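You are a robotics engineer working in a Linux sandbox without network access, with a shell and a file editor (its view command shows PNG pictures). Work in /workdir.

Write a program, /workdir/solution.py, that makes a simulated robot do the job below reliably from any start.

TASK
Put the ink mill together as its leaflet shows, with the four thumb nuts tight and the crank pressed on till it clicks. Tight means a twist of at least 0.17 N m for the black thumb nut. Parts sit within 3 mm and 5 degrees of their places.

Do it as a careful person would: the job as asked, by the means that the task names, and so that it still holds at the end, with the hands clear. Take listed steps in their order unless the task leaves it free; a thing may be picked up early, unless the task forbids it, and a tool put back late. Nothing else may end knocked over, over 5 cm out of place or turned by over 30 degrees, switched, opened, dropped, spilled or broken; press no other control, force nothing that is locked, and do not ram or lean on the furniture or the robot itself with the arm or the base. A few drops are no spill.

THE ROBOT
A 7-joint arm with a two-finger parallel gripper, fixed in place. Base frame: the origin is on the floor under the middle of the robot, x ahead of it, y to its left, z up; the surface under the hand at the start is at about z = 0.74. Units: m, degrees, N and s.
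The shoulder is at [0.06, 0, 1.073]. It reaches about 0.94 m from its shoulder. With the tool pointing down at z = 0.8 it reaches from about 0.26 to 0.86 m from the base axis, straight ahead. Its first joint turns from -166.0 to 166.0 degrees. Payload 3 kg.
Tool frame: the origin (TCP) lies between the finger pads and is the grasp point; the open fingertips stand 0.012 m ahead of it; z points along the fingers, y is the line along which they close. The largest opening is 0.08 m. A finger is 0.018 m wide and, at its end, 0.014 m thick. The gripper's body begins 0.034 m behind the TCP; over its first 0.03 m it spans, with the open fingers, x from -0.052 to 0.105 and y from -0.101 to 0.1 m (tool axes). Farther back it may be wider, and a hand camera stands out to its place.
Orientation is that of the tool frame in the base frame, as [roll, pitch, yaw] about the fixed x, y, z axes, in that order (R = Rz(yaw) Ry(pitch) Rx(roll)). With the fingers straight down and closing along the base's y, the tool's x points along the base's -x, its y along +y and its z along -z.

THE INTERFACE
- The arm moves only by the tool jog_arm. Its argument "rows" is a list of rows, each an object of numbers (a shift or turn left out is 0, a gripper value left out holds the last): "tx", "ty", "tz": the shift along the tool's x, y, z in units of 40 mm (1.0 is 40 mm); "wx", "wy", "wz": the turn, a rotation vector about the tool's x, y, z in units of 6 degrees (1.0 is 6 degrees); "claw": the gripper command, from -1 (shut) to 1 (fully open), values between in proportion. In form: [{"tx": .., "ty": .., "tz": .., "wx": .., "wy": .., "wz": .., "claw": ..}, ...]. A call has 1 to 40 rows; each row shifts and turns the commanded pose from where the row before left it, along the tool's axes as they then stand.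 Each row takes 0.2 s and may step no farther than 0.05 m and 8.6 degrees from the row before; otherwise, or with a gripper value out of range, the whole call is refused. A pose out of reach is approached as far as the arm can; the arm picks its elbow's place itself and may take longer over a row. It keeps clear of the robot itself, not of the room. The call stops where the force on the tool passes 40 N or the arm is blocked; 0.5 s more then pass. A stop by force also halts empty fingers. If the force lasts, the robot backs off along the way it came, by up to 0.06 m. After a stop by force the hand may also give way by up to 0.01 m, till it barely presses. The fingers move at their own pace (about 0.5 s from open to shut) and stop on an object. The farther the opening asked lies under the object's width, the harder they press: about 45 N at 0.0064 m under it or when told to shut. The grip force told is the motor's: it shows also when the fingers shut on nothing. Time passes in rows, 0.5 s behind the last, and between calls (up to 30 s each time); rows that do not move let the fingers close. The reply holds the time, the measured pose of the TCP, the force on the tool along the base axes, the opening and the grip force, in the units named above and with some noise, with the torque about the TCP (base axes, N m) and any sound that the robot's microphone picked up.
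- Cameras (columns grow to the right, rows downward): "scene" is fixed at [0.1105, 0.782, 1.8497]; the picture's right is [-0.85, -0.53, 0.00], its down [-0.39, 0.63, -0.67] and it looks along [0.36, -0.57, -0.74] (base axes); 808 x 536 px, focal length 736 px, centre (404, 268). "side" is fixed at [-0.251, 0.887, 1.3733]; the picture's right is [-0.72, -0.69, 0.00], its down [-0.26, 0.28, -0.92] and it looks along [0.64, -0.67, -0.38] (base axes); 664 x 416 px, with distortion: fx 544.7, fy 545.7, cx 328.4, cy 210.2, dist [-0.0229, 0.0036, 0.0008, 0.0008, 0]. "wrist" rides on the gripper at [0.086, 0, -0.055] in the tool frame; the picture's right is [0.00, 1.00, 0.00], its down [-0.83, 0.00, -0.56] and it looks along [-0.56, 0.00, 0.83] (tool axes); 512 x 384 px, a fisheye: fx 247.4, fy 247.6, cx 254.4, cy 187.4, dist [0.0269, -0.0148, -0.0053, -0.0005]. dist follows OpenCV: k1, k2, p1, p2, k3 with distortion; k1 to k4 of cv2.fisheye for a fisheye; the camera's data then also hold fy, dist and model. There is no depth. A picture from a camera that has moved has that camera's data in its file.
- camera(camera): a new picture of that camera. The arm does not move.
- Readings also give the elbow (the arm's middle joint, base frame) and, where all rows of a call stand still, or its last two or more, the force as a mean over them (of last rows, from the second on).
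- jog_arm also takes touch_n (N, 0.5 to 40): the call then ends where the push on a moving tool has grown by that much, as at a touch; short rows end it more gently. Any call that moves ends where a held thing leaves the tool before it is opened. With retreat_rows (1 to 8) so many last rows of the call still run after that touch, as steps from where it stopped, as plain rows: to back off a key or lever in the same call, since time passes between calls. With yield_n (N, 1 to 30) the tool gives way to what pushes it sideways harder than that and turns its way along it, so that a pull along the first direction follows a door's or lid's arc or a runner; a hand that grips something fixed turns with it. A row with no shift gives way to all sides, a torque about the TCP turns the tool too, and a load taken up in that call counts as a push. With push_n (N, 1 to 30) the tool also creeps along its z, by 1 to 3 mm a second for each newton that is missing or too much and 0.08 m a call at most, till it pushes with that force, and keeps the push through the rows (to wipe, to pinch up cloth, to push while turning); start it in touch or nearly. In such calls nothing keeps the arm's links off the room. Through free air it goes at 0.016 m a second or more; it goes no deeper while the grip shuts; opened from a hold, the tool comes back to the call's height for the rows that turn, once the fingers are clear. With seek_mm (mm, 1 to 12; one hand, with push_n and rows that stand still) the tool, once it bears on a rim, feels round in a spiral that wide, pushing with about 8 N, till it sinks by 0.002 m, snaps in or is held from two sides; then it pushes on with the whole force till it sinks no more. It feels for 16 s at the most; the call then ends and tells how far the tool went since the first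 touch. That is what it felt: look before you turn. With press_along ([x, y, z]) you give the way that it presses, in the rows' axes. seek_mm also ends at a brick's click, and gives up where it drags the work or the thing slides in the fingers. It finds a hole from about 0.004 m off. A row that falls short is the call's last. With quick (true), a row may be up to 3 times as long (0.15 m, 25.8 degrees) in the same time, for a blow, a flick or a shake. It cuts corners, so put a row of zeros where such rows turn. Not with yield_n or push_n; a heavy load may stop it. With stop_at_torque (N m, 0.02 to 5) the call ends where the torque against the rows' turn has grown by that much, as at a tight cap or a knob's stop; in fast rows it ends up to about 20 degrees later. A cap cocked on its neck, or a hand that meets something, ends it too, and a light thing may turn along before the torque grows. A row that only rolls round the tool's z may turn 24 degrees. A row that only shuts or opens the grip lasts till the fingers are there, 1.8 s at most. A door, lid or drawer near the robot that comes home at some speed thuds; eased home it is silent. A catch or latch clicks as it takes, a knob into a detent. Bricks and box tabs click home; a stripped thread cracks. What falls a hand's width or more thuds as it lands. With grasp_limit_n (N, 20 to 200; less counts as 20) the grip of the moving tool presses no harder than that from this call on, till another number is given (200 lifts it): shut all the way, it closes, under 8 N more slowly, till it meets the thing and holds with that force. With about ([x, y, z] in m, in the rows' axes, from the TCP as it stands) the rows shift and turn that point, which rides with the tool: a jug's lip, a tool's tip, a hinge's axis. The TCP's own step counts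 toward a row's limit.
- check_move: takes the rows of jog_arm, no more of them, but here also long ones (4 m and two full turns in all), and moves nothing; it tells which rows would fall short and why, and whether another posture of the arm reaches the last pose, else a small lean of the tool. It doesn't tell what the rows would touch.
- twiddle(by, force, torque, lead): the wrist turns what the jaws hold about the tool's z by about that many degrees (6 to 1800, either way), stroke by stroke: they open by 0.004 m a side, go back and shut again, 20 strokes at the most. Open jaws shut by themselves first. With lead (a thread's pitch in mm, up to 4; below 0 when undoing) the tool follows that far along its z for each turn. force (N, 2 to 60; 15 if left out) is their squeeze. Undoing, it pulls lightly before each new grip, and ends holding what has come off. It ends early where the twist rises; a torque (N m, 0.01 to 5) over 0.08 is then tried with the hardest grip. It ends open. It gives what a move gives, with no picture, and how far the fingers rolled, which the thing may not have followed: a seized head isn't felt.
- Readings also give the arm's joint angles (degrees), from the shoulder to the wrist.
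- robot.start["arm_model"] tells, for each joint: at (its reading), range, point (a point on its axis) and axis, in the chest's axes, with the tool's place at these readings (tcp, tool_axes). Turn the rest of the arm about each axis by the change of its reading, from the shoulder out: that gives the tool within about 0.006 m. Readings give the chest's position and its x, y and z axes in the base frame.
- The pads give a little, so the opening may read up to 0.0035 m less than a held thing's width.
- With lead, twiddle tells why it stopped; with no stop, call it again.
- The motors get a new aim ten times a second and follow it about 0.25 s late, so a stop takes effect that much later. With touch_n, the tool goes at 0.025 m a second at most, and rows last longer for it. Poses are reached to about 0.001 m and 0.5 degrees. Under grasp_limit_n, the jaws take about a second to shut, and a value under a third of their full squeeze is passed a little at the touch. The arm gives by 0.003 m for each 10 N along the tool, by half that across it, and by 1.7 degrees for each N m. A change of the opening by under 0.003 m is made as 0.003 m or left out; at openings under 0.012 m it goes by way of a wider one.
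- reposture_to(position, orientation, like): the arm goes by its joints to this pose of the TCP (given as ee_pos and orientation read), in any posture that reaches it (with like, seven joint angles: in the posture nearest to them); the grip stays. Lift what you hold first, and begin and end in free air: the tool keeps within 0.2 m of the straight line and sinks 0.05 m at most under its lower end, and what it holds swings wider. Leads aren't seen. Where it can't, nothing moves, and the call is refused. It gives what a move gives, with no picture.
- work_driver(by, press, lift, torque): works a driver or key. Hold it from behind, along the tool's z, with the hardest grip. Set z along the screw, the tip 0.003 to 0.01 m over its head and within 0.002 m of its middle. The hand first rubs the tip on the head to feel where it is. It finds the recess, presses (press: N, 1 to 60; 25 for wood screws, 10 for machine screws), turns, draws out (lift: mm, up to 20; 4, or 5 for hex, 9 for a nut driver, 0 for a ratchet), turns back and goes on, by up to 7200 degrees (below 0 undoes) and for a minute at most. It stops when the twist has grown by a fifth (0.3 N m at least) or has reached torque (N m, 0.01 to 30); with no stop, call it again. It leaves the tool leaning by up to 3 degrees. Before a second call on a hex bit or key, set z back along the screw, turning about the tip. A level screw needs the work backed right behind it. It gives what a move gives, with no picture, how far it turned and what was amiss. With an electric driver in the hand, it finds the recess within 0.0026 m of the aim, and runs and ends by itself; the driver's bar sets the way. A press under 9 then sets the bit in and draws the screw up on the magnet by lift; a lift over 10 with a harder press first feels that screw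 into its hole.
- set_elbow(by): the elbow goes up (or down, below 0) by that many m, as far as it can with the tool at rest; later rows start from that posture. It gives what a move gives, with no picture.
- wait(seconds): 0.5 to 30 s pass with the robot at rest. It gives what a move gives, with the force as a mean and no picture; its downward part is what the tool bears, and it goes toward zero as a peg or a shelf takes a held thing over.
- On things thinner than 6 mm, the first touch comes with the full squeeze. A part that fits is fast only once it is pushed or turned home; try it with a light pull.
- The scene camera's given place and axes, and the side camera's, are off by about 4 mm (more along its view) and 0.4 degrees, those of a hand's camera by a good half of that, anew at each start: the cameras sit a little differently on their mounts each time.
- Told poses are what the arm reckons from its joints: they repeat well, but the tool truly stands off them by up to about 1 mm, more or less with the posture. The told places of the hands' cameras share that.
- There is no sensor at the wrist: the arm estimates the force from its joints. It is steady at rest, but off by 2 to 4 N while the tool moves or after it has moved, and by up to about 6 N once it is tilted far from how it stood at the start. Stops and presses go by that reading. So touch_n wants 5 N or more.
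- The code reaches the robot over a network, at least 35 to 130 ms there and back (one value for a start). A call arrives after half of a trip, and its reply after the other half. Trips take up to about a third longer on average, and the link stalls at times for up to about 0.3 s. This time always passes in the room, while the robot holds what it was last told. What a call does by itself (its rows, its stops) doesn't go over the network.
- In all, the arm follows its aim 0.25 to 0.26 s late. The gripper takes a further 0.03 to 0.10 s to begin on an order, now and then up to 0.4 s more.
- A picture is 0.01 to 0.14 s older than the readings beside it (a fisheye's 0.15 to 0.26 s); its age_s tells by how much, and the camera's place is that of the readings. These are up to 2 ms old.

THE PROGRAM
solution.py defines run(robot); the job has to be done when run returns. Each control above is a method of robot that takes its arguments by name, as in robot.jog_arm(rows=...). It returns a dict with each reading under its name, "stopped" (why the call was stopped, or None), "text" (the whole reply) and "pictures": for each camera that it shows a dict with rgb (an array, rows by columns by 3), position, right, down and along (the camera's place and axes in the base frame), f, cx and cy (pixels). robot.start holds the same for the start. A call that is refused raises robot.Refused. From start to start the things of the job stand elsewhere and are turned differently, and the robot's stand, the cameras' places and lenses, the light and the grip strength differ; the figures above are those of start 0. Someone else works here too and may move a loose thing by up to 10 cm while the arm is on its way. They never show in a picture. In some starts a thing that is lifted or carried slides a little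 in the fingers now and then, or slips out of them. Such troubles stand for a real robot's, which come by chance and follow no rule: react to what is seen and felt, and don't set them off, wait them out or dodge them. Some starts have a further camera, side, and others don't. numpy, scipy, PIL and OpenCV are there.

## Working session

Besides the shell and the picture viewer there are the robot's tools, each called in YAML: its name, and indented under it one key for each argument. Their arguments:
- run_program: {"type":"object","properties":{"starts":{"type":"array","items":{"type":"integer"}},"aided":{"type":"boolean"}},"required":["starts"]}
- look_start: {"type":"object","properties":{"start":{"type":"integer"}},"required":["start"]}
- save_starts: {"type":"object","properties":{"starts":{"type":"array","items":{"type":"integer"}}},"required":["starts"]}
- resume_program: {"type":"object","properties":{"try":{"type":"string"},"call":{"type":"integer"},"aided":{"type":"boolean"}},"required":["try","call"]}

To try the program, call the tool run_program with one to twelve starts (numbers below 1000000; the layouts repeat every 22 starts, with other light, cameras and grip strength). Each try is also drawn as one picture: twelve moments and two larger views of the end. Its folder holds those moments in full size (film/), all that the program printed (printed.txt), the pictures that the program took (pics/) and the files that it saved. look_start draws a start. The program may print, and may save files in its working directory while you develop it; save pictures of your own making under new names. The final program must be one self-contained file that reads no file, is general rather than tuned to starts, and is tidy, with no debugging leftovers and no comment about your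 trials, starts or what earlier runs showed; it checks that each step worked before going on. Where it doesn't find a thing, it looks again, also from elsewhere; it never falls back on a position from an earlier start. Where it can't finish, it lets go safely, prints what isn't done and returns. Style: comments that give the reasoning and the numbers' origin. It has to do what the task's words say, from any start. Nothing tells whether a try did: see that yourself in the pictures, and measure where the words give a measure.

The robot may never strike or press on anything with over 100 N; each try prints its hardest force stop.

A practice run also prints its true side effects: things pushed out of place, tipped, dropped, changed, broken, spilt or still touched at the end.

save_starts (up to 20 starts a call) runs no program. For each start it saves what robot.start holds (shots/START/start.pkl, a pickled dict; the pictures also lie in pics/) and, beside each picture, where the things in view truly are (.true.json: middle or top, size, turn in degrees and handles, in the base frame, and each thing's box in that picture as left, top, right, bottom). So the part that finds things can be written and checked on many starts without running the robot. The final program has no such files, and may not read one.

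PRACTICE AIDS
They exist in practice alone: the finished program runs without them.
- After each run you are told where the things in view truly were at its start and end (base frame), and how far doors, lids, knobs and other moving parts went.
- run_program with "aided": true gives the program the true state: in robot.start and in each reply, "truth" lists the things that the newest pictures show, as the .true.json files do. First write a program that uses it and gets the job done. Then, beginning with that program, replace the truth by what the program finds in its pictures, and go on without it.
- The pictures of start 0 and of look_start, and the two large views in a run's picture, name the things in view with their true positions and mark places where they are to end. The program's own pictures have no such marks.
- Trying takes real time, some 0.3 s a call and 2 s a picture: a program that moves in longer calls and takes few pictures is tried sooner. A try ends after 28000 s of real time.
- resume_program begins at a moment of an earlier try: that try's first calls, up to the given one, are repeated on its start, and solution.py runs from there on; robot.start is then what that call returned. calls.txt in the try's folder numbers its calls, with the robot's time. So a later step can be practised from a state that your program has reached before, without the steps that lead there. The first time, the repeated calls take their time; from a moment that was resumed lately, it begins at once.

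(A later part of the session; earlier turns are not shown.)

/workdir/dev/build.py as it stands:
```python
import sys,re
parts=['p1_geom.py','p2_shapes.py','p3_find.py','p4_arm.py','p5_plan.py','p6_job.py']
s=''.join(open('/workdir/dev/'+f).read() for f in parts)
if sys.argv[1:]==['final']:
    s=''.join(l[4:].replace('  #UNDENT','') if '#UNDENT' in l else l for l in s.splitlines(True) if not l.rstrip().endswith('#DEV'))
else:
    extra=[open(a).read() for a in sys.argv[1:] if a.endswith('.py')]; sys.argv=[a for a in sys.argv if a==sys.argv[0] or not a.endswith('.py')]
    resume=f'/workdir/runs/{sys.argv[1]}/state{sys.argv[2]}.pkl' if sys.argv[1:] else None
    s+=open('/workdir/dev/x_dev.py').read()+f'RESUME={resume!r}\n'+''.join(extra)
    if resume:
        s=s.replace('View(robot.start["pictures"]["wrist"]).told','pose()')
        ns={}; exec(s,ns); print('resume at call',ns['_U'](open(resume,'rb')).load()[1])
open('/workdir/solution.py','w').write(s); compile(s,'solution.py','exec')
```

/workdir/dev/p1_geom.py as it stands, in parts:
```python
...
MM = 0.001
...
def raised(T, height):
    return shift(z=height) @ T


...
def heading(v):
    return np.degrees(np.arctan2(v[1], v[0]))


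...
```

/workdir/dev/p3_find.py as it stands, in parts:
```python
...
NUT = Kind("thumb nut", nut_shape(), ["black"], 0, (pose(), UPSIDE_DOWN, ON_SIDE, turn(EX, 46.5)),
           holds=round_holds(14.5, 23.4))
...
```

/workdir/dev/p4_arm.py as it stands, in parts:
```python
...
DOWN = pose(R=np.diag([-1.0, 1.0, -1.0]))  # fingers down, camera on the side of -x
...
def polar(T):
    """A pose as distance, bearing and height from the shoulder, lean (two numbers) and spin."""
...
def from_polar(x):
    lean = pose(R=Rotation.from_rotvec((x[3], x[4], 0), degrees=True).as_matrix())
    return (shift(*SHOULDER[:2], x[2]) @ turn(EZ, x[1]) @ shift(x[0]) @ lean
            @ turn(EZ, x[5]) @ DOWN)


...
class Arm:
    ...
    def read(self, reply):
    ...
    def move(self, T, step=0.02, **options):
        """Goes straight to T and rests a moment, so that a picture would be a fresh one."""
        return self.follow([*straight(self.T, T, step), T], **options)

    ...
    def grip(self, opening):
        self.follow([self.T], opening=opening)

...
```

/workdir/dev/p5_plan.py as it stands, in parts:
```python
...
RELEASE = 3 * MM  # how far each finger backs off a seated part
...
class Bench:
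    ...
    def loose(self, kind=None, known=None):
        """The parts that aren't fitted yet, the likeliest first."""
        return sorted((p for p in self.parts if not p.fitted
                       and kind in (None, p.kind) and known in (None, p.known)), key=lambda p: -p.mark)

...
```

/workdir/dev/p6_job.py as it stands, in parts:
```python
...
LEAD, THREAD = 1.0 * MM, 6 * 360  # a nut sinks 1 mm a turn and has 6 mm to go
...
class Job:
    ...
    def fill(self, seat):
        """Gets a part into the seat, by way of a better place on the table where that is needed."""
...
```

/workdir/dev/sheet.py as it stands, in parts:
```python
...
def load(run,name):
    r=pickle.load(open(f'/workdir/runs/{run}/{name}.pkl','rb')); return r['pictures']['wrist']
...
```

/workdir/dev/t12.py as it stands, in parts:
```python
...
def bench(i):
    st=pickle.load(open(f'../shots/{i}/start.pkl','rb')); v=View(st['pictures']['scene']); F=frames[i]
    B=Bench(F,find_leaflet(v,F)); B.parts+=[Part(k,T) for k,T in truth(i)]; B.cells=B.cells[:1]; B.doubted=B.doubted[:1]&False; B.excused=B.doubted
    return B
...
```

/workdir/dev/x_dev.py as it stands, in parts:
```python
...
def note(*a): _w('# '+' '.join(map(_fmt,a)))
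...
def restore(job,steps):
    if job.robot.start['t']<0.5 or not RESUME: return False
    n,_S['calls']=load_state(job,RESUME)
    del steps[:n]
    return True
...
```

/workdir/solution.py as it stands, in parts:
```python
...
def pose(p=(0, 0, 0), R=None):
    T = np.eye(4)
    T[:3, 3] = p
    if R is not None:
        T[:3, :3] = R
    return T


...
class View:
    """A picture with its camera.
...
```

```bash
cd /workdir/dev; cat lg.py; grep -h "tight" ../runs/015*/log.txt | cut -c1-150; python lg.py 015_start36 420 450 q | cut -c1-220
```

```text
import sys,glob,re
d=glob.glob(f'/workdir/runs/{sys.argv[1]}')[0]; a,b=int(sys.argv[2]),int(sys.argv[3]); c=0
for l in open(d+'/log.txt'):
    if l[0].isdigit(): c=int(l.split()[0])
    if a<=c<=b and not l.startswith('# picture') and not l.endswith('camera\n'):
        l=re.sub(r'jog_arm |stops so far: \d+, the hardest at \d+ N|mean force: \[.*?\]|; the commanded pose.*| t=[\d.]+| e=[\d.]+'+('' if 'q' in sys.argv else r'| q=\[.*?\]'),'',l.rstrip())
        if '#' not in sys.argv or l[0]=='#': print(l.replace(', ',' ').replace('the force on the tool changed by as much as was asked','touch')[:230])
# tight 2.18e+03 -0.16 0.0749 [0 -0.01 0.0688 -0.00129 0.169 0.29 0.31]
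# tight 2.17e+03 -0.169 0.0576 [0.0 238.2 298.3 | 15.4 18.3 17.6]
# tight 2.18e+03 -0.135 0.073 [0 0.235 0.246 0.373 0.265 0.164 0.336 0.375]
# tight 2.17e+03 -0.17 0.0965 [0.0 181.4 251.2 | 11.5 21.4 23.6]
# not tight 2.17e+03 -0.17 0.0978 [0 0.11 0.19 0.17 0.19 0.15 0.15 0.12 0.22 0.41 0.2 0.25 0.17 0.0899]
# tight 2.48e+03 -0.17 0.0911 [0 0.27 -0.0601 0.142 0.259 0.15 0.23 0.25 0.0512 0.2 0.13 0.38 0.37]
# not tight 1.91e+03 -0.12 0.0953 [0 0.0205 -7.47e-05 0.0102 -0.0595 -0.0202 -3.37e-05 -0.0797 0.000255 -0.0595 -0.19 -0.11 -0.11 0.0699]
# tight 2.18e+03 -0.12 0.0892 [0 -0.07 0.01 0.27 0.38]
# not tight 44.4 -0.079 0.241 [0 -0.193 -0.232 -0.201 -0.121 -0.141 -0.091 0.029 -0.0207 -0.112 -0.0216 -0.0818 -0.0415 -0.101]
# not tight 2.18e+03 -0.14 0.109 [0 0.221 0.22 0.26 0.27 0.18 0.19 0.08 0.1 0.18 0.12 0.21 0.27 0.3]
# tight 2.25e+03 -0.14 0.101 [0.0 120.3 200.1 | 1.2 17.2 29.2]
# tight 2.18e+03 -0.134 0.102 [0 0.324 0.564]
# tight 2.19e+03 0.0651 0.0695 [0 0.436 0.524]
# tight 2.18e+03 0.0502 0.0574 [0 0.16 0.02 0.0998 0.16 -0.000166 0.23 0.31 0.26 0.39 0.4]
# tight 2.19e+03 0.00512 0.0584 [0 0.205 0.364 0.355]
# not tight 2.18e+03 0.0355 0.0881 [0 0.0945 0.255 0.195 0.244 0.314 0.214 0.264 0.355 0.155 0.164 0.414 0.154 0.153]
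# tight 2.25e+03 0.0406 0.0832 [0 0.26 0.0995 -0.0399 -0.101 0.0196 0.23 0.309 0.419]
# not tight 337 -0.01 0.0926 [0 0.11 -0.0299 0.139 0.0894 0.0492 0.0398 0.0787 0.169 0.201 0.0791 0.0898 0.00833 0.138]
# tight 2.16e+03 0.025 0.102 [0 0.155 0.176 0.0458 0.106 0.345 0.315]
# tight 2.18e+03 0.0348 0.0778 [0 0.0953 -0.0443 0.106 0.147 0.195 0.196 0.214 0.205 0.376 0.286]
# tight 2.18e+03 -0.0647 0.0457 [0 0.265 0.255 0.245 0.315 0.234 0.404 0.294]
# tight 2.17e+03 -0.00503 0.0584 [0 -0.0851 0.085 0.175 0.255 0.185 0.155 0.275 0.445]
# tight 2.18e+03 -0.055 0.0419 [0 0.164 0.297 0.294]
# tight 2.17e+03 -0.0301 0.0413 [0 0.101 0.13 0.0899 0.0906 0.24 0.211 0.26 0.291 0.411]
# tight 2.18e+03 -0.17 0.0669 [0 0.21 0.14 0.33 0.39]
# tight 2.17e+03 -0.154 0.0676 [0 0.0644 0.0845 0.204 0.265 0.275 0.265 0.275 0.345]
# tight 2.18e+03 -0.17 0.0423 [0 0.14 0.201 0.45 0.38]
# tight 2.19e+03 0.0396 0.0436 [0 0.19 0.19 0.382 0.261 0.311 0.298]
# tight 2.18e+03 0.055 0.051 [0 0.275 0.235 0.336 0.225 0.304 0.195 0.145 0.135 0.00498 -0.075 0.195 0.385 0.325]
# tight 2.19e+03 0.055 0.0469 [0 0.185 0.295 0.126 0.254 0.175 0.246 0.326 0.406]
# tight 2.2e+03 0.0296 0.058 [0 0.171 0.221 0.27 0.421]
# not tight 1.19e+03 -0.0104 0.117 [0 -0.0218 7.67e-05 -0.11 0.0496 -0.0714 -0.21 -0.14 -0.081 -0.15 -0.0504 -0.21 -0.13 -0.0402]
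# tight 2.19e+03 -0.0703 0.105 [0 0.13 0.0899 0.44 0.12 0.38 0.3]
# not tight 2.18e+03 -0.0398 0.0699 [0 0.03 0.27 0.22 0.31 0.0598 0.0898 0.0898 -0.0202 0.14 0.25 0.22 0.219 0.18]
# tight 2.49e+03 -0.0398 0.072 [0 0.239 -0.0105 -0.13 0.15 0.371 0.34]
# not tight 2.19e+03 -0.01 0.0919 [0 0.0391 -0.0111 0.0899 0.189 0.0395 0.191 0.131 0.0907 -0.0693 -0.0308 0.32 0.21 0.339]
# not tight 2.17e+03 -0.0653 0.0736 [0 0.0862 0.146 0.176 0.106 0.0553 0.0456 0.185 0.0851 0.115 0.145 0.146 0.154 0.285]
# tight 2.23e+03 -0.0653 0.0702 [0 0.255 0.225 0.206 0.226 0.116 0.325 0.395]
# not tight 835 -0.0496 0.0766 [0 0.0696 -0.0604 0.0196 -0.0604 -0.0904 -0.0104 -0.1 0.0596 0.0196 0.0396 0.0195 0.0691 -0.0107]
# tight 2.19e+03 -0.0598 0.0679 [0 0.13 0.129 0.188 0.32 0.24 0.4 0.34]
# tight 2.17e+03 -0.0298 0.0545 [0 0.0894 0.0786 0.00824 0.0194 0.038 0.11 0.049 0.11 0.0895 0.17 0.299 0.299]
# tight 2.18e+03 -0.0152 0.0615 [0 0.265 0.326 0.406]
# tight 2.17e+03 0.0248 0.048 [0 0.136 0.175 0.295 0.235 0.106 0.265 0.315 0.275]
# tight 2.39e+03 -0.00348 0.0518 [0 0.193 0.224 0.173 0.124 0.153 0.334 0.363]
# tight 2.19e+03 0.0299 0.0513 [0 0.111 0.371 0.29]
# tight 2.41e+03 -5.98e-05 0.0539 [0 0.239 0.209 0.109 0.12 0.0402 0.289 0.329]
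# tight 2.18e+03 -0.0747 0.107 [0 0.244 0.234 0.175 0.225 0.305 0.434]
# tight 2.17e+03 -0.0453 0.0899 [0 -0.00361 -0.0142 -0.0346 0.0351 0.0256 0.125 0.136 0.196 0.405 0.375]
# not tight 2.17e+03 0.0302 0.087 [0 0.0396 0.0185 -0.0403 0.0999 0.11 0.11 0.11 0.239 0.139 0.138 0.1 0.2 0.37]
420 ((rows 13) (stop_at_torque 0.3)) p=[0.642 0.4651 0.8361] F=[3.3 2.3 0.1] M=[0.29 0.01 -0.01] w=0.0235 g=19.3 q=[56 55 -24 74 24 56 79]
# stroke 170 -90 1.92e+03 True -0.00981 0.0235
421 ((rows 1)) p=[0.642 0.4651 0.8361] F=[-0.4 -0.6 0.2] M=[0.24 0.04 0.03] w=0.0294 g=0.0 q=[56 55 -24 74 24 56 79] 
422 ((rows 14)) p=[0.6414 0.4647 0.8369] F=[3.0 -0.5 -0.5] M=[0.11 0.49 0.14] w=0.0294 g=0.0 q=[24 54 21 75 -21 55 -161]
423 ((rows 2)) p=[0.6409 0.466 0.8346] F=[1.6 -0.9 -0.7] M=[0.18 0.32 0.06] w=0.0294 g=0.0 q=[24 54 21 74 -20 55 -160]
424 ((rows 1)) p=[0.6411 0.4656 0.8347] F=[1.5 -1.0 -0.5] M=[0.14 0.26 0.05] w=0.0232 g=20.6 q=[24 54 21 74 -20 55 -160] 
425 ((rows 33) (stop_at_torque 0.3)) p=[0.6414 0.4662 0.8342] F=[0.6 -1.4 -0.4] M=[0.48 0.22 0.01] w=0.0229 g=19.6 q=[56 55 -24 74 24 56 79]
# stroke 170 -90 2.17e+03 True 0.0113 0.0229
426 ((rows 1)) p=[0.6414 0.466 0.8348] F=[1.4 0.3 0.4] M=[0.18 0.13 0.12] w=0.0299 g=0.1 q=[56 55 -24 74 24 56 79] 
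427 ((rows 4)) p=[0.6409 0.4659 0.8345] F=[1.3 -1.1 0.3] M=[0.12 0.18 0.0] w=0.0299 g=0.1 q=[48 53 -13 75 13 54 23]
428 ((rows 2)) p=[0.6419 0.4652 0.8354] F=[0.9 -0.6 -0.7] M=[0.1 0.18 0.0] w=0.0299 g=0.0 q=[48 53 -13 74 13 54 24]
429 ((rows 1)) p=[0.642 0.4657 0.8354] F=[2.2 2.0 -1.1] M=[0.18 0.15 0.04] w=0.0229 g=20.1 q=[48 53 -13 74 13 54 24] 
430 ((rows 1)) p=[0.642 0.4657 0.8354] F=[2.2 1.6 -0.9] M=[0.2 0.26 -0.03] w=0.0227 g=39.0 q=[48 52 -13 75 13 54 24] 
431 ((rows 1)) p=[0.642 0.4656 0.8354] F=[2.1 2.4 -1.3] M=[0.15 0.09 0.07] w=0.0227 g=39.2 q=[48 53 -14 75 14 54 28]
432 ((rows 1)) p=[0.642 0.4656 0.8354] F=[2.7 0.9 -1.0] M=[0.25 0.18 0.05] w=0.0227 g=39.1 q=[49 53 -14 75 14 54 31]
433 ((rows 1)) p=[0.642 0.4656 0.8354] F=[3.2 2.5 -2.6] M=[0.11 -0.02 -0.01] w=0.0227 g=39.1 q=[49 53 -15 75 15 54 35]
434 ((rows 1)) p=[0.6419 0.4656 0.8355] F=[1.8 2.5 -1.7] M=[0.23 -0.06 0.13] w=0.0227 g=39.4 q=[50 53 -16 74 15 54 39]
435 ((rows 1)) p=[0.6419 0.4656 0.8355] F=[3.6 5.2 -0.4] M=[-0.15 0.01 0.14] w=0.0227 g=39.3 q=[50 53 -16 74 16 54 42]
436 ((rows 1)) p=[0.6419 0.4656 0.8355] F=[6.3 4.3 -1.7] M=[0.12 0.22 0.14] w=0.0227 g=39.0 q=[50 53 -17 74 17 55 46]
437 ((rows 1)) p=[0.6419 0.4656 0.8355] F=[1.4 3.7 -0.8] M=[0.21 -0.01 0.14] w=0.0227 g=39.7 q=[51 53 -17 74 17 55 49]
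438 ((rows 1)) p=[0.6417 0.4656 0.8355] F=[4.3 5.7 -0.4] M=[-0.08 0.21 0.27] w=0.0227 g=38.8 q=[52 53 -19 74 19 55 53]
439 ((rows 1)) p=[0.6417 0.4656 0.8355] F=[3.4 2.9 0.8] M=[0.02 0.29 0.17] w=0.0227 g=39.2 q=[52 54 -19 74 19 55 56]
440 ((rows 1)) p=[0.6417 0.4656 0.8354] F=[0.2 3.5 0.4] M=[-0.14 0.42 0.17] w=0.0227 g=39.4 q=[53 54 -20 74 20 55 60]
441 ((rows 1)) p=[0.6418 0.4656 0.8354] F=[1.2 3.2 -0.8] M=[0.23 0.03 0.13] w=0.0227 g=39.8 q=[53 54 -20 74 20 55 64]
442 ((rows 1)) p=[0.6417 0.4656 0.8354] F=[-0.4 3.7 1.2] M=[0.07 -0.1 0.23] w=0.0227 g=39.3 q=[54 54 -21 74 21 55 67]
443 ((rows 1)) p=[0.6416 0.4658 0.8354] F=[0.6 1.6 0.0] M=[0.23 0.01 0.4] w=0.0228 g=39.6 q=[54 54 -22 74 21 56 71]
# not tight 2.17e+03 0.0302 0.087 [0 0.0396 0.0185 -0.0403 0.0999 0.11 0.11 0.11 0.239 0.139 0.138 0.1 0.2 0.37]
444 ((rows 1)) p=[0.6416 0.4657 0.8354] F=[2.4 -0.8 -1.3] M=[0.17 0.22 -0.02] w=0.0298 g=0.1 q=[54 54 -22 74 21 56 71] 
445 ((rows 13)) p=[0.6421 0.4646 0.8357] F=[-0.2 1.5 0.1] M=[-0.04 -0.07 0.01] w=0.0298 g=0.0 q=[22 55 23 74 -22 56 -159]
446 ((rows 2)) p=[0.6413 0.4653 0.835] F=[0.3 0.5 -0.9] M=[-0.03 -0.02 -0.04] w=0.0298 g=0.1 q=[22 54 23 75 -23 55 -158]
447 ((rows 1)) p=[0.6412 0.4655 0.8349] F=[0.0 0.7 -0.8] M=[-0.18 -0.15 -0.03] w=0.0232 g=19.5 q=[22 54 23 75 -23 55 -158] 
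448 ((rows 33) (stop_at_torque 0.3)) p=[0.6413 0.4657 0.8349] F=[2.0 -1.1 -1.0] M=[0.14 0.3 0.08] w=0.023 g=18.9 q=[28 53 16 75 -15 54 -123] stopped in row 6: the torque grew by the amount asked
# stroke 170 -90 2.27e+03 False 0.0799 0.023
449 ((rows 1)) p=[0.6413 0.4657 0.835] F=[0.6 -1.8 -1.0] M=[0.11 0.25 0.07] w=0.0299 g=0.0 q=[28 53 16 74 -15 54 -123] 
# TROUBLE the rows must be a list of 1 to 40 entries
450 ((rows 21)) p=[0.6407 0.466 0.8617] F=[-0.3 0.1 0.6] M=[0.03 -0.02 -0.01] w=0.0299 g=0.0 q=[42 49 -5 75 4 56 -8]
```

```bash
cd /workdir/dev; python -c "
import json
for t in json.load(open('../shots/0/pics/000_wrist.true.json'))['things']:
    if 'nut' in t['name']: print(t); break"; grep -h " wait " ../runs/015_start23/log.txt | cut -c1-300; for s in 23 24 25 26 27 28 29 30 32 34 36; do echo -n "$s: "; grep -o " g=[0-9.]*" ../runs/015_start$s/log.txt | cut -d= -f2 | sort -n | tail -40 | head -1; done | tr '\n' ' '; grep "====" ../runs/015_start30/log.txt | sed -n '13,15p'; python lg.py 015_start30 228 262 | cut -c1-150
```

```text
{'name': 'black thumb nut', 'centre': [0.612, 0.143, 0.748], 'size': [0.024, 0.024, 0.016], 'yaw': -144.0, 'tilt': 0, 'foot_top_z': [0.74, 0.756], 'box': [443, 212, 454, 224]}
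569 wait ((seconds 5)) t=1151.4 p=[0.7147, -0.153, 0.8553] F=[0.2, 1.3, -1.1] M=[-0.22, 0.25, -0.19] w=0.0242 g=0.0 e=0.10 q=[7, 39, -24, 99, 35, 47, 54] mean force: [0.25, 1.31, -1.14]
23: 40.3 24: 32.2 25: 43.2 26: 32.2 27: 36.1 28: 42.1 29: 32.2 30: 37.2 32: 33.2 34: 30.2 36: 40.2 # ======== step 12 call 227 cpu 86.1
# ======== step 13 call 321 cpu 92.9
# ======== step 14 call 413 cpu 98.9
228 ((rows 15)) p=[0.7486 0.1369 0.81] F=[0.3 0.0 -0.6] M=[0.09 0.06 -0.05] w=0.0368 g=0.1
# close look thumb nut 0.988 [-0.9 0.9 0.0 | -0.0 -0.0 0.0]
# take 0.377 True 0.0234 0.037 [0.702 11.4 0.755 0 -0 109] skew 2.08e-15 [2.67e-09 7.63e-10 14.5]
230 ((rows 2)) p=[0.7483 0.1387 0.7983] F=[0.7 0.0 0.0] M=[0.23 -0.02 -0.05] w=0.0368 g=0.0
231 ((rows 9) (touch_n 6)) p=[0.7482 0.1392 0.7546] F=[0.6 -1.0 0.6] M=[0.26 0.1 -0.07] w=0.0368 g=0.2
232 ((rows 1)) p=[0.7482 0.1393 0.7546] F=[0.8 -0.8 0.5] M=[0.16 0.1 -0.12] w=0.0227 g=37.0 
# gripped 0.0227 [-0.6 -0.4 -0.1 | 0.4 0.1 0.2]
233 ((rows 5)) p=[0.7479 0.1387 0.7948] F=[1.3 -0.2 -0.6] M=[0.05 0.09 -0.04] w=0.0227 g=37.5
# in hand 0.0227 0.962 [-0.6 -0.1 -0.0 | 0.0 0.2 -0.0]
235 ((rows 26)) p=[0.6029 -0.2736 0.8622] F=[0.1 -0.5 0.2] M=[-0.02 -0.2 -0.05] w=0.0227 g=36.9
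# or slid 0.721 0.739 [0.6 0.0 -0.1 | -0.2 -1.2 0.0]
# in hand 0.0227 0.721 [0.7 0.0 -0.3 | -0.0 -0.1 0.0]
# frame 0.749 [-0.3 -0.2 0.1 | -0.0 0.0 0.0]
237 ((rows 5) (touch_n 6)) p=[0.6019 -0.273 0.8456] F=[0.1 -1.8 -0.1] M=[0.36 -0.1 0.03] w=0.0227 g=37.1
238 ((rows 2)) p=[0.602 -0.273 0.8465] F=[0.1 -1.4 -0.4] M=[0.18 -0.25 -0.01] w=0.0227 g=37.1
239 ((rows 2)) p=[0.601 -0.274 0.8454] F=[0.2 -1.2 -0.7] M=[0.26 -0.15 -0.07] w=0.0227 g=36.6
240 ((rows 2)) p=[0.6019 -0.273 0.8465] F=[0.0 -1.0 -1.0] M=[0.09 -0.08 -0.16] w=0.0227 g=36.7
241 ((rows 2)) p=[0.6019 -0.273 0.8464] F=[0.0 -1.0 -1.0] M=[0.1 -0.08 -0.17] w=0.0227 g=37.1
242 ((rows 5) (touch_n 6)) p=[0.6006 -0.274 0.8416] F=[0.0 -0.5 0.1] M=[0.15 -0.09 -0.09] w=0.0227 g=36.9 stopped in row 4: touch
# felt 7.12 [0.8 -0.8 -7.1 | -0.3 0.4 0.0] [0 -0.5 0.1]
243 ((rows 5) (push_n 8) (press_along (-0.0066 0.00203 1)) (seek_mm 3)) p=[0.6005 -0.274 0.8413] F=[0.0 -0.8 -0.5] M=[0.14 -0.04 -0.02] w=0.0227 g=37.
# sought 6.82 [0.9 -0.8 -6.8 | -0.3 -0.3 -0.9] [0 -0.8 -0.5]
244 ((rows 6) (stop_at_torque 0.3)) p=[0.6014 -0.2734 0.8411] F=[3.4 1.6 -2.8] M=[0.06 0.04 -0.09] w=0.0227 g=37.3
# stroke 170 -90 117 True -0.0901 0.0227
245 ((rows 1)) p=[0.6015 -0.2735 0.8411] F=[0.1 -0.9 -0.1] M=[0.12 -0.03 -0.01] w=0.0298 g=0.1 
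246 ((rows 13)) p=[0.6003 -0.2739 0.8417] F=[1.2 -0.6 -1.1] M=[0.27 0.09 -0.12] w=0.0298 g=0.1
247 ((rows 2)) p=[0.6013 -0.2731 0.8406] F=[1.3 -0.6 -0.4] M=[0.32 0.15 0.01] w=0.0298 g=0.1
248 ((rows 1)) p=[0.6006 -0.2736 0.8406] F=[1.1 -1.6 -0.3] M=[0.26 0.09 -0.09] w=0.0234 g=18.3 
249 ((rows 13) (stop_at_torque 0.3)) p=[0.601 -0.2744 0.8398] F=[1.7 -4.5 -0.7] M=[0.22 0.26 -0.17] w=0.0234 g=18.0
# stroke 170 -90 377 True -0.168 0.0234
250 ((rows 1)) p=[0.6011 -0.2731 0.84] F=[1.1 -1.5 -0.9] M=[0.21 0.09 -0.18] w=0.0294 g=0.0 
251 ((rows 14)) p=[0.6002 -0.274 0.84] F=[0.0 -0.5 -1.9] M=[0.17 -0.06 -0.12] w=0.0294 g=0.0
252 ((rows 2)) p=[0.6015 -0.2729 0.8402] F=[-0.8 -0.4 -0.9] M=[0.07 -0.16 -0.01] w=0.0294 g=0.1
253 ((rows 1)) p=[0.6007 -0.2739 0.8399] F=[-2.5 -1.9 -0.7] M=[0.12 -0.21 -0.05] w=0.0234 g=18.0 
254 ((rows 13) (stop_at_torque 0.3)) p=[0.601 -0.2742 0.8396] F=[1.0 -3.4 0.1] M=[-0.03 -0.01 -0.14] w=0.0234 g=17.5
# stroke 170 -90 636 True -0.14 0.0234
255 ((rows 1)) p=[0.6016 -0.2728 0.8401] F=[0.5 -0.1 0.1] M=[0.07 -0.23 -0.15] w=0.0294 g=0.0 
256 ((rows 14)) p=[0.6021 -0.2729 0.8398] F=[1.0 0.6 -1.2] M=[-0.05 0.04 -0.01] w=0.0294 g=0.1
257 ((rows 2)) p=[0.5999 -0.2731 0.8394] F=[1.1 0.6 -0.8] M=[0.19 0.14 0.06] w=0.0294 g=0.0
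258 ((rows 1)) p=[0.5998 -0.2732 0.8393] F=[1.0 0.6 -0.6] M=[0.21 0.13 0.07] w=0.0229 g=18.3 
259 ((rows 13) (stop_at_torque 0.3)) p=[0.6007 -0.2752 0.8389] F=[3.2 -4.1 -0.1] M=[0.12 0.14 -0.1] w=0.0229 g=17.7
# stroke 170 -90 896 True -0.1 0.0229
260 ((rows 1)) p=[0.6008 -0.2752 0.839] F=[0.1 -0.4 -0.3] M=[0.02 0.13 -0.14] w=0.0299 g=0.0 
261 ((rows 14)) p=[0.6002 -0.2733 0.8397] F=[-0.1 -1.8 -1.3] M=[0.37 -0.1 -0.04] w=0.0299 g=0.1
262 ((rows 2)) p=[0.6003 -0.2733 0.8382] F=[-0.3 -0.6 -1.1] M=[0.22 -0.04 0.0] w=0.0299 g=0.0
```

```bash
cd /workdir/dev; cat > e1.py <<'E'

def screw(self, place):
    arm, nut, opening = self.arm, self.hold.part, self.hold.width + 2 * RELEASE
    light = self.hold_width - 2 * MM
    turned=0
    def over(spin, left):
        T = raised(place, NUT.holds[0][0][2] + (max(left, 0) / 360 + 0.5) * LEAD)
        return from_polar((*polar(T @ DOWN)[:3], 0, 0, spin))
    def regrip(spin,g):
        arm.grip(opening)
        arm.roll(polar(arm.T)[5] - spin+0.01)
        arm.move(over(spin, THREAD - turned - (spin - last) / 2), 0.005)
        arm.grip(g)
    def report(tag,n=4):
        tw=[arm.twist]
        for _ in range(n):
            arm.read(self.robot.jog_arm(rows=[{}])); tw.append(arm.twist)
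        rep=self.robot.camera(camera='wrist')
        th=rep['truth']; th=th['things'] if isinstance(th,dict) else th
        t=[t for t in th if 'nut' in t['name'] and np.linalg.norm(np.array(t['centre'])[:2]-place[:2,3])<0.01]
        note('EXP',tag,round(turned),'%.1f'%heading(arm.T[:3,0]),[ (x['yaw'],x['centre'][2]) for x in t],np.mean(tw[1:]),[round(x,2) for x in tw],arm.width)
    def roll(a,step):
        nonlocal turned
        spin=polar(arm.T)[5]; arm.roll(a,step); turned+=spin-polar(arm.T)[5]
    first,last=170,-90
    while turned<2100:
        roll(min(polar(arm.T)[5]-last,2105-turned),20)
        regrip(first,light)
    arm.grip(opening); report('open',6)
    arm.grip(0); report('shut',6)
    for _ in range(30):
        roll(4,20); report('step')
    for a,step in ((24,8),(60,4),(60,20),(144,24)):
        regrip(first,0); report('regrip'); roll(a,step); report(f'fast{a}/{step}')
    regrip(40,0); report('regrip')
    arm.read(self.robot.twiddle(by=90,torque=0.3,force=40)); report('twiddle')
    raise SystemExit
Job.screw=screw
def experiment(job,steps):
    restore(job,steps)
    try: job.fill(steps[0])
    except SystemExit: pass
    return True
E
python build.py e1.py 015_start24 12; grep -h "^# stroke" ../runs/015_start24/log.txt | head -2
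```

```text
resume at call 295
# stroke 170 -90 87.6 True 0.0603 0.0228
# stroke 170 -90 347 True -0.13 0.0232
```

resume_program:
  try: "015_start24"
  call: 295
  aided: true

```text
start 24: the program ran to its end; ended at 969 s after 329 calls; force stops 0; side effects: none; picture: runs/016_start24/film.png
truly, at the start (base frame, m): blue catch dish middle [0.518, -0.132, 0.748], turned -166.0 degrees; brass bearing block middle [0.533, 0.005, 0.751], turned 39.0 degrees; brass bearing block middle [0.629, 0.435, 0.751], turned -175.0 degrees; brass bearing block middle [0.649, 0.499, 0.751], turned 91.0 degrees; brass bearing block middle [0.653, 0.254, 0.751], turned 59.0 degrees; brass bearing block middle [0.699, 0.293, 0.751], turned -78.0 degrees; brass bearing block middle [0.513, 0.247, 0.751], turned -177.0 degrees; white roller middle [0.673, -0.132, 0.764], turned -170.0 degrees; white roller middle [0.796, -0.112, 0.764], turned -170.0 degrees; grey drive roller middle [0.733, -0.13, 0.764], turned 9.0 degrees; cap bar middle [0.391, 0.273, 0.751], turned 43.0 degrees; cap bar middle [0.814, 0.396, 0.751], turned 141.0 degrees; copper hopper middle [0.788, 0.126, 0.758], turned 76.0 degrees; red gear guard middle [0.713, -0.245, 0.777], turned -88.0 degrees; black thumb nut middle [0.581, 0.37, 0.748], turned 64.0 degrees; black thumb nut middle [0.614, 0.209, 0.748], turned 11.0 degrees
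truly, at the end (base frame, m): blue catch dish middle [0.631, 0.079, 0.76], turned -90.0 degrees; brass bearing block middle [0.667, 0.135, 0.797], turned 90.0 degrees; brass bearing block middle [0.704, 0.026, 0.797], turned -90.0 degrees; brass bearing block middle [0.63, 0.135, 0.797], turned 90.0 degrees; brass bearing block middle [0.667, 0.026, 0.797], turned 90.0 degrees; brass bearing block middle [0.63, 0.026, 0.797], turned 89.0 degrees; brass bearing block middle [0.704, 0.134, 0.797], turned -90.0 degrees; white roller middle [0.705, 0.087, 0.802], turned -180.0 degrees; white roller middle [0.63, 0.087, 0.802], turned -180.0 degrees; grey drive roller middle [0.668, 0.08, 0.802], turned 0.0 degrees; cap bar middle [0.668, 0.027, 0.819], turned 90.0 degrees; cap bar middle [0.667, 0.135, 0.819], turned -90.0 degrees; copper hopper middle [0.788, 0.126, 0.758], turned 76.0 degrees; red gear guard middle [0.713, -0.245, 0.777], turned -88.0 degrees; black thumb nut middle [0.581, 0.37, 0.748], turned 64.0 degrees; black thumb nut middle [0.614, 0.209, 0.748], turned 11.0 degrees
```

```bash
cd /workdir/dev; grep "EXP\|twiddle" ../runs/016_start24/log.txt | cut -c1-260 | sed 's/# EXP //'
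```

```text
open 2106 -7.6 () 0.0194 (0.02 0.03 0.02 0.02 0.02 0.01 0.01) 0.029
shut 2106 -7.6 () 0.00579 (0.01 0.03 0 0 -0.01 0 0.01) 0.0228
step 2110 -11.6 () -0.0167 (-0.02 -0.02 0.01 -0.02 -0.04) 0.0228
step 2114 -15.6 () 0.0116 (-0.01 0 0.02 0.03 -0.01) 0.0228
step 2118 -19.5 () -0.0256 (-0.03 -0 -0.04 -0.02 -0.04) 0.0228
step 2122 -23.3 () -0.234 (-0.25 -0.21 -0.23 -0.24 -0.26) 0.0228
step 2126 -27.6 () -0.173 (-0.2 -0.18 -0.18 -0.16 -0.18) 0.0228
step 2130 -31.3 () -0.102 (-0.13 -0.1 -0.11 -0.1 -0.1) 0.0228
step 2134 -35.5 () -0.0575 (-0.07 -0.05 -0.07 -0.05 -0.06) 0.0228
step 2138 -39.5 () -0.0427 (-0.04 -0.05 -0.06 -0.04 -0.02) 0.0228
step 2142 -43.5 () -0.161 (-0.15 -0.17 -0.16 -0.16 -0.15) 0.0228
step 2146 -47.7 () 0.00993 (0.01 -0 0.01 0 0.03) 0.0228
step 2150 -51.7 () -0.222 (-0.31 -0.21 -0.24 -0.21 -0.23) 0.0228
step 2154 -55.3 () -0.107 (-0.11 -0.1 -0.11 -0.11 -0.11) 0.0228
step 2158 -59.5 () -0.0893 (-0.09 -0.1 -0.09 -0.08 -0.09) 0.0228
step 2162 -63.7 () -0.147 (-0.14 -0.15 -0.14 -0.15 -0.15) 0.0228
step 2166 -67.7 () -0.103 (-0.09 -0.09 -0.1 -0.11 -0.11) 0.0228
step 2170 -71.6 () -0.0973 (-0.07 -0.1 -0.1 -0.09 -0.1) 0.0228
step 2174 -75.6 () 0.0183 (0.01 0.02 0.01 0.02 0.02) 0.0228
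step 2178 -79.5 () -0.0465 (-0.03 -0.05 -0.05 -0.05 -0.04) 0.0228
step 2182 -83.6 () 0.00464 (0.02 0.01 -0 0.01 -0) 0.0228
step 2186 -87.8 () -0.281 (-0.27 -0.28 -0.28 -0.28 -0.29) 0.0228
step 2190 -91.5 () -0.0294 (-0.02 -0.03 -0.04 -0.02 -0.03) 0.0228
step 2194 -95.6 () 0.0057 (0 0.01 0.01 0 0) 0.0228
step 2198 -99.7 () 0.0102 (0.02 0.01 0.02 0 0.01) 0.0228
step 2202 -103.5 () -0.095 (-0.09 -0.09 -0.1 -0.09 -0.1) 0.0228
step 2206 -107.7 () 0.0444 (0.03 0.05 0.05 0.04 0.04) 0.0228
step 2210 -111.6 () -0.0752 (-0.07 -0.07 -0.08 -0.07 -0.08) 0.0228
step 2214 -115.5 () -0.317 (-0.31 -0.31 -0.32 -0.32 -0.32) 0.0228
step 2218 -119.4 () -0.0409 (-0.04 -0.04 -0.04 -0.04 -0.04) 0.0228
step 2222 -123.5 () -0.12 (-0.13 -0.12 -0.11 -0.13 -0.12) 0.0228
step 2226 -127.7 () -0.177 (-0.18 -0.18 -0.18 -0.16 -0.19) 0.0228
regrip 2226 -7.6 () -0.17 (-0.17 -0.16 -0.17 -0.17 -0.18) 0.0228
fast24/8 2250 -31.5 () -0.27 (-0.31 -0.28 -0.28 -0.26 -0.26) 0.0228
regrip 2250 -7.3 () 0.0642 (0.06 0.07 0.06 0.06 0.07) 0.0228
fast60/4 2310 -67.5 () -0.0393 (0.12 -0.03 -0.03 -0.05 -0.05) 0.0232
regrip 2310 -7.7 () -0.048 (-0.22 -0 -0.02 -0.06 -0.11) 0.0232
fast60/20 2369 -67.5 () 0.0465 (0.19 0.08 0.01 0.07 0.02) 0.0232
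regrip 2369 -7.7 () 0.0249 (0.12 -0.01 0.08 0.1 -0.07) 0.0232
fast144/24 2513 -151.4 () 0.00276 (0.19 0.07 0.07 -0.18 0.05) 0.0228
regrip 2513 -137.6 () -0.2 (-0.27 -0.27 -0.27 -0.08 -0.18) 0.0232
619 twiddle ((by 90) (torque 0.3) (force 40)) t=965.3 p=[0.6005, 0.0261, 0.8351] F=[-0.2, 0.6, 0.1] M=[-0.01, -0.01, 0.04] w=0.0368 g=0.0 e=0.02 q=[12, 22, -9, 129, 7, 30, -34] mean force: [-0.28, 0.6, 0.11] / fingers rolled: 2.0 / strokes: 2 / stopped: the tw
twiddle 2513 -148.3 () 0.0475 (0.04 0.05 0.05 0.05 0.04) 0.0368
```

```bash
cd /workdir/dev; grep -B12 "EXP open" ../runs/016_start24/log.txt | cut -c1-130; tail -3 ../runs/016_start24/calls.txt | cut -c1-150; ls ../runs/016_start24/pics | tail -4; f=$(ls ../runs/016_start24/pics/*true.json 2>/dev/null| tail -1); echo $f; python -c "
import json,sys
for t in json.load(open('$f'))['things']: print(t['name'],t['centre'],t['yaw'])"
```

```text
350 jog_arm ((rows 1)) t=750.1 p=[0.6007, 0.027, 0.8353] F=[-0.2, 0.2, -0.4] M=[0.03, -0.05, -0.01] w=0.0296 g=0.0 e=0.05 q=[26, 2
351 jog_arm ((rows 11)) t=752.9 p=[0.6006, 0.0271, 0.8354] F=[-0.6, 0.2, -0.1] M=[0.05, -0.02, -0.03] w=0.0296 g=0.1 e=0.03 q=[-13
352 jog_arm ((rows 2)) t=753.9 p=[0.6005, 0.0264, 0.8343] F=[-0.6, 0.4, 0.0] M=[0.14, -0.16, 0.03] w=0.0296 g=0.0 e=0.03 q=[-13, 2
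353 jog_arm ((rows 1)) t=755.1 p=[0.6001, 0.0262, 0.8342] F=[0.2, 0.6, 0.1] M=[0.06, -0.19, 0.05] w=0.023 g=18.3 e=0.03 q=[-13, 22
354 jog_arm ((rows 1)) t=756.1 p=[0.6001, 0.0262, 0.8342] F=[-0.4, 0.3, 0.1] M=[0.02, -0.17, 0.02] w=0.029 g=0.0 e=0.03 q=[-13, 22
355 jog_arm ((rows 1)) t=757.0 p=[0.6001, 0.0262, 0.8342] F=[-0.4, 0.3, 0.1] M=[0.01, -0.17, 0.03] w=0.029 g=0.1 e=0.03 q=[-13, 22
356 jog_arm ((rows 1)) t=757.8 p=[0.6001, 0.0262, 0.8342] F=[-0.4, 0.3, 0.1] M=[0.01, -0.17, 0.02] w=0.029 g=0.1 e=0.03 q=[-13, 22
357 jog_arm ((rows 1)) t=758.6 p=[0.6001, 0.0262, 0.8342] F=[-0.4, 0.3, 0.1] M=[0.01, -0.17, 0.02] w=0.029 g=0.0 e=0.03 q=[-13, 22
358 jog_arm ((rows 1)) t=759.4 p=[0.6001, 0.0262, 0.8342] F=[-0.4, 0.3, 0.1] M=[0.01, -0.17, 0.02] w=0.029 g=0.1 e=0.03 q=[-13, 22
359 jog_arm ((rows 1)) t=760.2 p=[0.6001, 0.0262, 0.8342] F=[-0.4, 0.3, 0.1] M=[0.02, -0.17, 0.01] w=0.029 g=0.0 e=0.03 q=[-13, 22
360 jog_arm ((rows 1)) t=761.0 p=[0.6001, 0.0262, 0.8342] F=[-0.3, 0.3, 0.1] M=[0.01, -0.15, 0.01] w=0.029 g=0.0 e=0.03 q=[-13, 22
361 camera
# EXP open 2106 -7.6 () 0.0194 (0.02 0.03 0.02 0.02 0.02 0.01 0.01) 0.029
622 967.7 s jog_arm
623 968.5 s jog_arm
624 968.6 s camera
668_wrist.json
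668_wrist.png
674_wrist.json
674_wrist.png
Traceback (most recent call last):
  File "<string>", line 3, in <module>
    for t in json.load(open(''))['things']: print(t['name'],t['centre'],t['yaw'])
                       ~~~~^^^^
FileNotFoundError: [Errno 2] No such file or directory: ''
```

```bash
cd /workdir/dev; cat > e2.py <<'E'

def experiment(job,steps):
    arm=job.arm; r=job.robot
    for cam in ('wrist','scene','side'):
        try: rep=r.camera(camera=cam)
        except r.Refused: continue
        note('EXP',cam,type(rep['truth']),len(rep['truth']),[(t['name'][-9:],t['centre'][2]) for t in rep['truth']])
    T=arm.T
    arm.move(raised(T,0.03)); rep=r.camera(camera='wrist')
    note('EXP',[(t['name'][-9:],t['centre'][2]) for t in rep['truth']], [k for k in rep])
    return True
E
python build.py e2.py
```

```text
(no output)
```

resume_program:
  try: "016_start24"
  call: 354
  aided: true

```text
start 24: the program crashed; ended at 756 s after 0 calls; force stops 0; side effects: none; picture: runs/017_start24/film.png
truly, at the start (base frame, m): blue catch dish middle [0.518, -0.132, 0.748], turned -166.0 degrees; brass bearing block middle [0.533, 0.005, 0.751], turned 39.0 degrees; brass bearing block middle [0.629, 0.435, 0.751], turned -175.0 degrees; brass bearing block middle [0.649, 0.499, 0.751], turned 91.0 degrees; brass bearing block middle [0.653, 0.254, 0.751], turned 59.0 degrees; brass bearing block middle [0.699, 0.293, 0.751], turned -78.0 degrees; brass bearing block middle [0.513, 0.247, 0.751], turned -177.0 degrees; white roller middle [0.673, -0.132, 0.764], turned -170.0 degrees; white roller middle [0.796, -0.112, 0.764], turned -170.0 degrees; grey drive roller middle [0.733, -0.13, 0.764], turned 9.0 degrees; cap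 bar middle [0.391, 0.273, 0.751], turned 43.0 degrees; cap bar middle [0.814, 0.396, 0.751], turned 141.0 degrees; copper hopper middle [0.788, 0.126, 0.758], turned 76.0 degrees; red gear guard middle [0.713, -0.245, 0.777], turned -88.0 degrees; black thumb nut middle [0.581, 0.37, 0.748], turned 64.0 degrees; black thumb nut middle [0.614, 0.209, 0.748], turned 11.0 degrees
truly, at the end (base frame, m): blue catch dish middle [0.631, 0.079, 0.76], turned -90.0 degrees; brass bearing block middle [0.667, 0.135, 0.797], turned 90.0 degrees; brass bearing block middle [0.704, 0.026, 0.797], turned -90.0 degrees; brass bearing block middle [0.63, 0.135, 0.797], turned 90.0 degrees; brass bearing block middle [0.667, 0.026, 0.797], turned 90.0 degrees; brass bearing block middle [0.63, 0.026, 0.797], turned 89.0 degrees; brass bearing block middle [0.704, 0.134, 0.797], turned -90.0 degrees; white roller middle [0.705, 0.087, 0.802], turned -180.0 degrees; white roller middle [0.63, 0.087, 0.802], turned -180.0 degrees; grey drive roller middle [0.668, 0.08, 0.802], turned 0.0 degrees; cap bar middle [0.668, 0.027, 0.819], turned 90.0 degrees; cap bar middle [0.667, 0.135, 0.819], turned -90.0 degrees; copper hopper middle [0.788, 0.126, 0.758], turned 76.0 degrees; red gear guard middle [0.713, -0.245, 0.777], turned -88.0 degrees; black thumb nut middle [0.581, 0.37, 0.748], turned 64.0 degrees; black thumb nut middle [0.614, 0.209, 0.748], turned 11.0 degrees
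Traceback (most recent call last):
  File "solution.py", line 2025, in run
    job, steps = Job(robot), leaflet_steps()
                 ~~~^^^^^^^
  File "solution.py", line 1544, in __init__
    self.camera = inv(self.arm.T) @ View(robot.start["pictures"]["wrist"]).told
                                         ~~~~~~~~~~~~~~~~~~~~~~~^^^^^^^^^
KeyError: 'wrist'
```

```bash
cd /workdir/dev; grep "EXP" ../runs/017_start24/log.txt | cut -c1-560
```

```text
grep: ../runs/017_start24/log.txt: No such file or directory
```

```bash
cd /workdir/dev; python - <<'E'
s=open('build.py').read()
s=s.replace("    if resume:\n        s=s.replace('View(robot.start[\"pictures\"][\"wrist\"]).told','pose()')\n","    if resume or extra: s=s.replace('View(robot.start[\"pictures\"][\"wrist\"]).told','(View(robot.start[\"pictures\"][\"wrist\"]).told if \"wrist\" in robot.start[\"pictures\"] else pose())')\n    if resume:\n")
open('build.py','w').write(s)
E
python build.py e2.py; grep -c "else pose())" ../solution.py
```

```text
1
```

resume_program:
  try: "016_start24"
  call: 354
  aided: true

```text
start 24: the program ran to its end; ended at 758 s after 5 calls; force stops 0; side effects: none; picture: runs/018_start24/film.png
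truly, at the start (base frame, m): blue catch dish middle [0.518, -0.132, 0.748], turned -166.0 degrees; brass bearing block middle [0.533, 0.005, 0.751], turned 39.0 degrees; brass bearing block middle [0.629, 0.435, 0.751], turned -175.0 degrees; brass bearing block middle [0.649, 0.499, 0.751], turned 91.0 degrees; brass bearing block middle [0.653, 0.254, 0.751], turned 59.0 degrees; brass bearing block middle [0.699, 0.293, 0.751], turned -78.0 degrees; brass bearing block middle [0.513, 0.247, 0.751], turned -177.0 degrees; white roller middle [0.673, -0.132, 0.764], turned -170.0 degrees; white roller middle [0.796, -0.112, 0.764], turned -170.0 degrees; grey drive roller middle [0.733, -0.13, 0.764], turned 9.0 degrees; cap bar middle [0.391, 0.273, 0.751], turned 43.0 degrees; cap bar middle [0.814, 0.396, 0.751], turned 141.0 degrees; copper hopper middle [0.788, 0.126, 0.758], turned 76.0 degrees; red gear guard middle [0.713, -0.245, 0.777], turned -88.0 degrees; black thumb nut middle [0.581, 0.37, 0.748], turned 64.0 degrees; black thumb nut middle [0.614, 0.209, 0.748], turned 11.0 degrees
truly, at the end (base frame, m): blue catch dish middle [0.631, 0.079, 0.76], turned -90.0 degrees; brass bearing block middle [0.667, 0.135, 0.797], turned 90.0 degrees; brass bearing block middle [0.704, 0.026, 0.797], turned -90.0 degrees; brass bearing block middle [0.63, 0.135, 0.797], turned 90.0 degrees; brass bearing block middle [0.667, 0.026, 0.797], turned 90.0 degrees; brass bearing block middle [0.63, 0.026, 0.797], turned 89.0 degrees; brass bearing block middle [0.704, 0.134, 0.797], turned -90.0 degrees; white roller middle [0.705, 0.087, 0.802], turned -180.0 degrees; white roller middle [0.63, 0.087, 0.802], turned -180.0 degrees; grey drive roller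 middle [0.668, 0.08, 0.802], turned 0.0 degrees; cap bar middle [0.668, 0.027, 0.819], turned 90.0 degrees; cap bar middle [0.667, 0.135, 0.819], turned -90.0 degrees; copper hopper middle [0.788, 0.126, 0.758], turned 76.0 degrees; red gear guard middle [0.713, -0.245, 0.777], turned -88.0 degrees; black thumb nut middle [0.581, 0.37, 0.748], turned 64.0 degrees; black thumb nut middle [0.614, 0.209, 0.748], turned 11.0 degrees
```

```bash
cd /workdir/dev; grep "EXP" ../runs/018_start24/log.txt | cut -c1-560
```

```text
# EXP wrist <class 'list'> 16 ((atch dish 0.76) (ing block 0.797) (ing block 0.797) (ing block 0.797) (ing block 0.797) (ing block 0.797) (ing block 0.797) (te roller 0.802) (te roller 0.802) (ve roller 0.802) (cap bar 0.819) (cap bar 0.819) (er hopper 0.758) (ear guard 0.777) (thumb nut 0.748) (thumb nut 0.748))
# EXP scene <class 'list'> 16 ((atch dish 0.76) (ing block 0.797) (ing block 0.797) (ing block 0.797) (ing block 0.797) (ing block 0.797) (ing block 0.797) (te roller 0.802) (te roller 0.802) (ve roller 0.802) (cap bar 0.819) (cap bar 0.819) (er hopper 0.758) (ear guard 0.777) (thumb nut 0.748) (thumb nut 0.748))
# EXP side <class 'list'> 16 ((atch dish 0.76) (ing block 0.797) (ing block 0.797) (ing block 0.797) (ing block 0.797) (ing block 0.797) (ing block 0.797) (te roller 0.802) (te roller 0.802) (ve roller 0.802) (cap bar 0.819) (cap bar 0.819) (er hopper 0.758) (ear guard 0.777) (thumb nut 0.748) (thumb nut 0.748))
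# EXP ((atch dish 0.76) (ing block 0.797) (ing block 0.797) (ing block 0.797) (ing block 0.797) (ing block 0.797) (ing block 0.797) (te roller 0.802) (te roller 0.802) (ve roller 0.802) (cap bar 0.819) (cap bar 0.819) (er hopper 0.758) (ear guard 0.777) (thumb nut 0.748) (thumb nut 0.748)) (stopped text taken truth pictures)
```

```bash
cd /workdir/dev; python - <<'E'
s=open('e1.py').read()
s=s.replace("    restore(job,steps)\n","""    restore(job,steps)
    t=[t['centre'] for t in job.robot.camera(camera='scene')['truth'] if 'nut' in t['name']][-1]
    for p in job.bench.loose(NUT):
        if np.linalg.norm(p.T[:2,3]-t[:2])>0.02: p.known=False; p.studied=True
""")
s=s.replace("def report(tag,n=4)","def report(tag,n=1)").replace("report('open',6)","report('open')").replace("report('shut',6)","report('shut')")
s=s.replace("        regrip(first,light)\n","        report('stroke'); regrip(first,light)\n")
s=s.replace("range(30)","range(36)")
s=s.replace("((24,8),(60,4),(60,20),(144,24))","((24,8),(60,4),(60,20),(144,24),(144,24),(120,8))")
open('e1.py','w').write(s)
E
python build.py e1.py 015_start24 12
```

```text
resume at call 295
```

resume_program:
  try: "015_start24"
  call: 295
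  aided: true

```text
start 24: the program ran to its end; ended at 895 s after 257 calls; force stops 1, the hardest at 40 N; side effects: none; picture: runs/019_start24/film.png
truly, at the start (base frame, m): blue catch dish middle [0.518, -0.132, 0.748], turned -166.0 degrees; brass bearing block middle [0.533, 0.005, 0.751], turned 39.0 degrees; brass bearing block middle [0.629, 0.435, 0.751], turned -175.0 degrees; brass bearing block middle [0.649, 0.499, 0.751], turned 91.0 degrees; brass bearing block middle [0.653, 0.254, 0.751], turned 59.0 degrees; brass bearing block middle [0.699, 0.293, 0.751], turned -78.0 degrees; brass bearing block middle [0.513, 0.247, 0.751], turned -177.0 degrees; white roller middle [0.673, -0.132, 0.764], turned -170.0 degrees; white roller middle [0.796, -0.112, 0.764], turned -170.0 degrees; grey drive roller middle [0.733, -0.13, 0.764], turned 9.0 degrees; cap bar middle [0.391, 0.273, 0.751], turned 43.0 degrees; cap bar middle [0.814, 0.396, 0.751], turned 141.0 degrees; copper hopper middle [0.788, 0.126, 0.758], turned 76.0 degrees; red gear guard middle [0.713, -0.245, 0.777], turned -88.0 degrees; black thumb nut middle [0.581, 0.37, 0.748], turned 64.0 degrees; black thumb nut middle [0.614, 0.209, 0.748], turned 11.0 degrees
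truly, at the end (base frame, m): blue catch dish middle [0.631, 0.079, 0.76], turned -90.0 degrees; brass bearing block middle [0.667, 0.135, 0.797], turned 90.0 degrees; brass bearing block middle [0.704, 0.026, 0.797], turned -90.0 degrees; brass bearing block middle [0.63, 0.135, 0.797], turned 90.0 degrees; brass bearing block middle [0.667, 0.026, 0.797], turned 90.0 degrees; brass bearing block middle [0.63, 0.026, 0.797], turned 89.0 degrees; white roller middle [0.705, 0.087, 0.802], turned -180.0 degrees; white roller middle [0.63, 0.087, 0.802], turned -180.0 degrees; grey drive roller middle [0.668, 0.08, 0.802], turned 0.0 degrees; cap bar middle [0.668, 0.027, 0.819], turned 90.0 degrees; cap bar middle [0.667, 0.135, 0.819], turned -90.0 degrees; copper hopper middle [0.788, 0.126, 0.758], turned 76.0 degrees; red gear guard middle [0.713, -0.245, 0.777], turned -88.0 degrees; black thumb nut middle [0.581, 0.37, 0.748], turned 64.0 degrees; black thumb nut middle [0.614, 0.209, 0.748], turned 11.0 degrees; black thumb nut middle [0.69, 0.364, 0.748], turned 69.0 degrees
```

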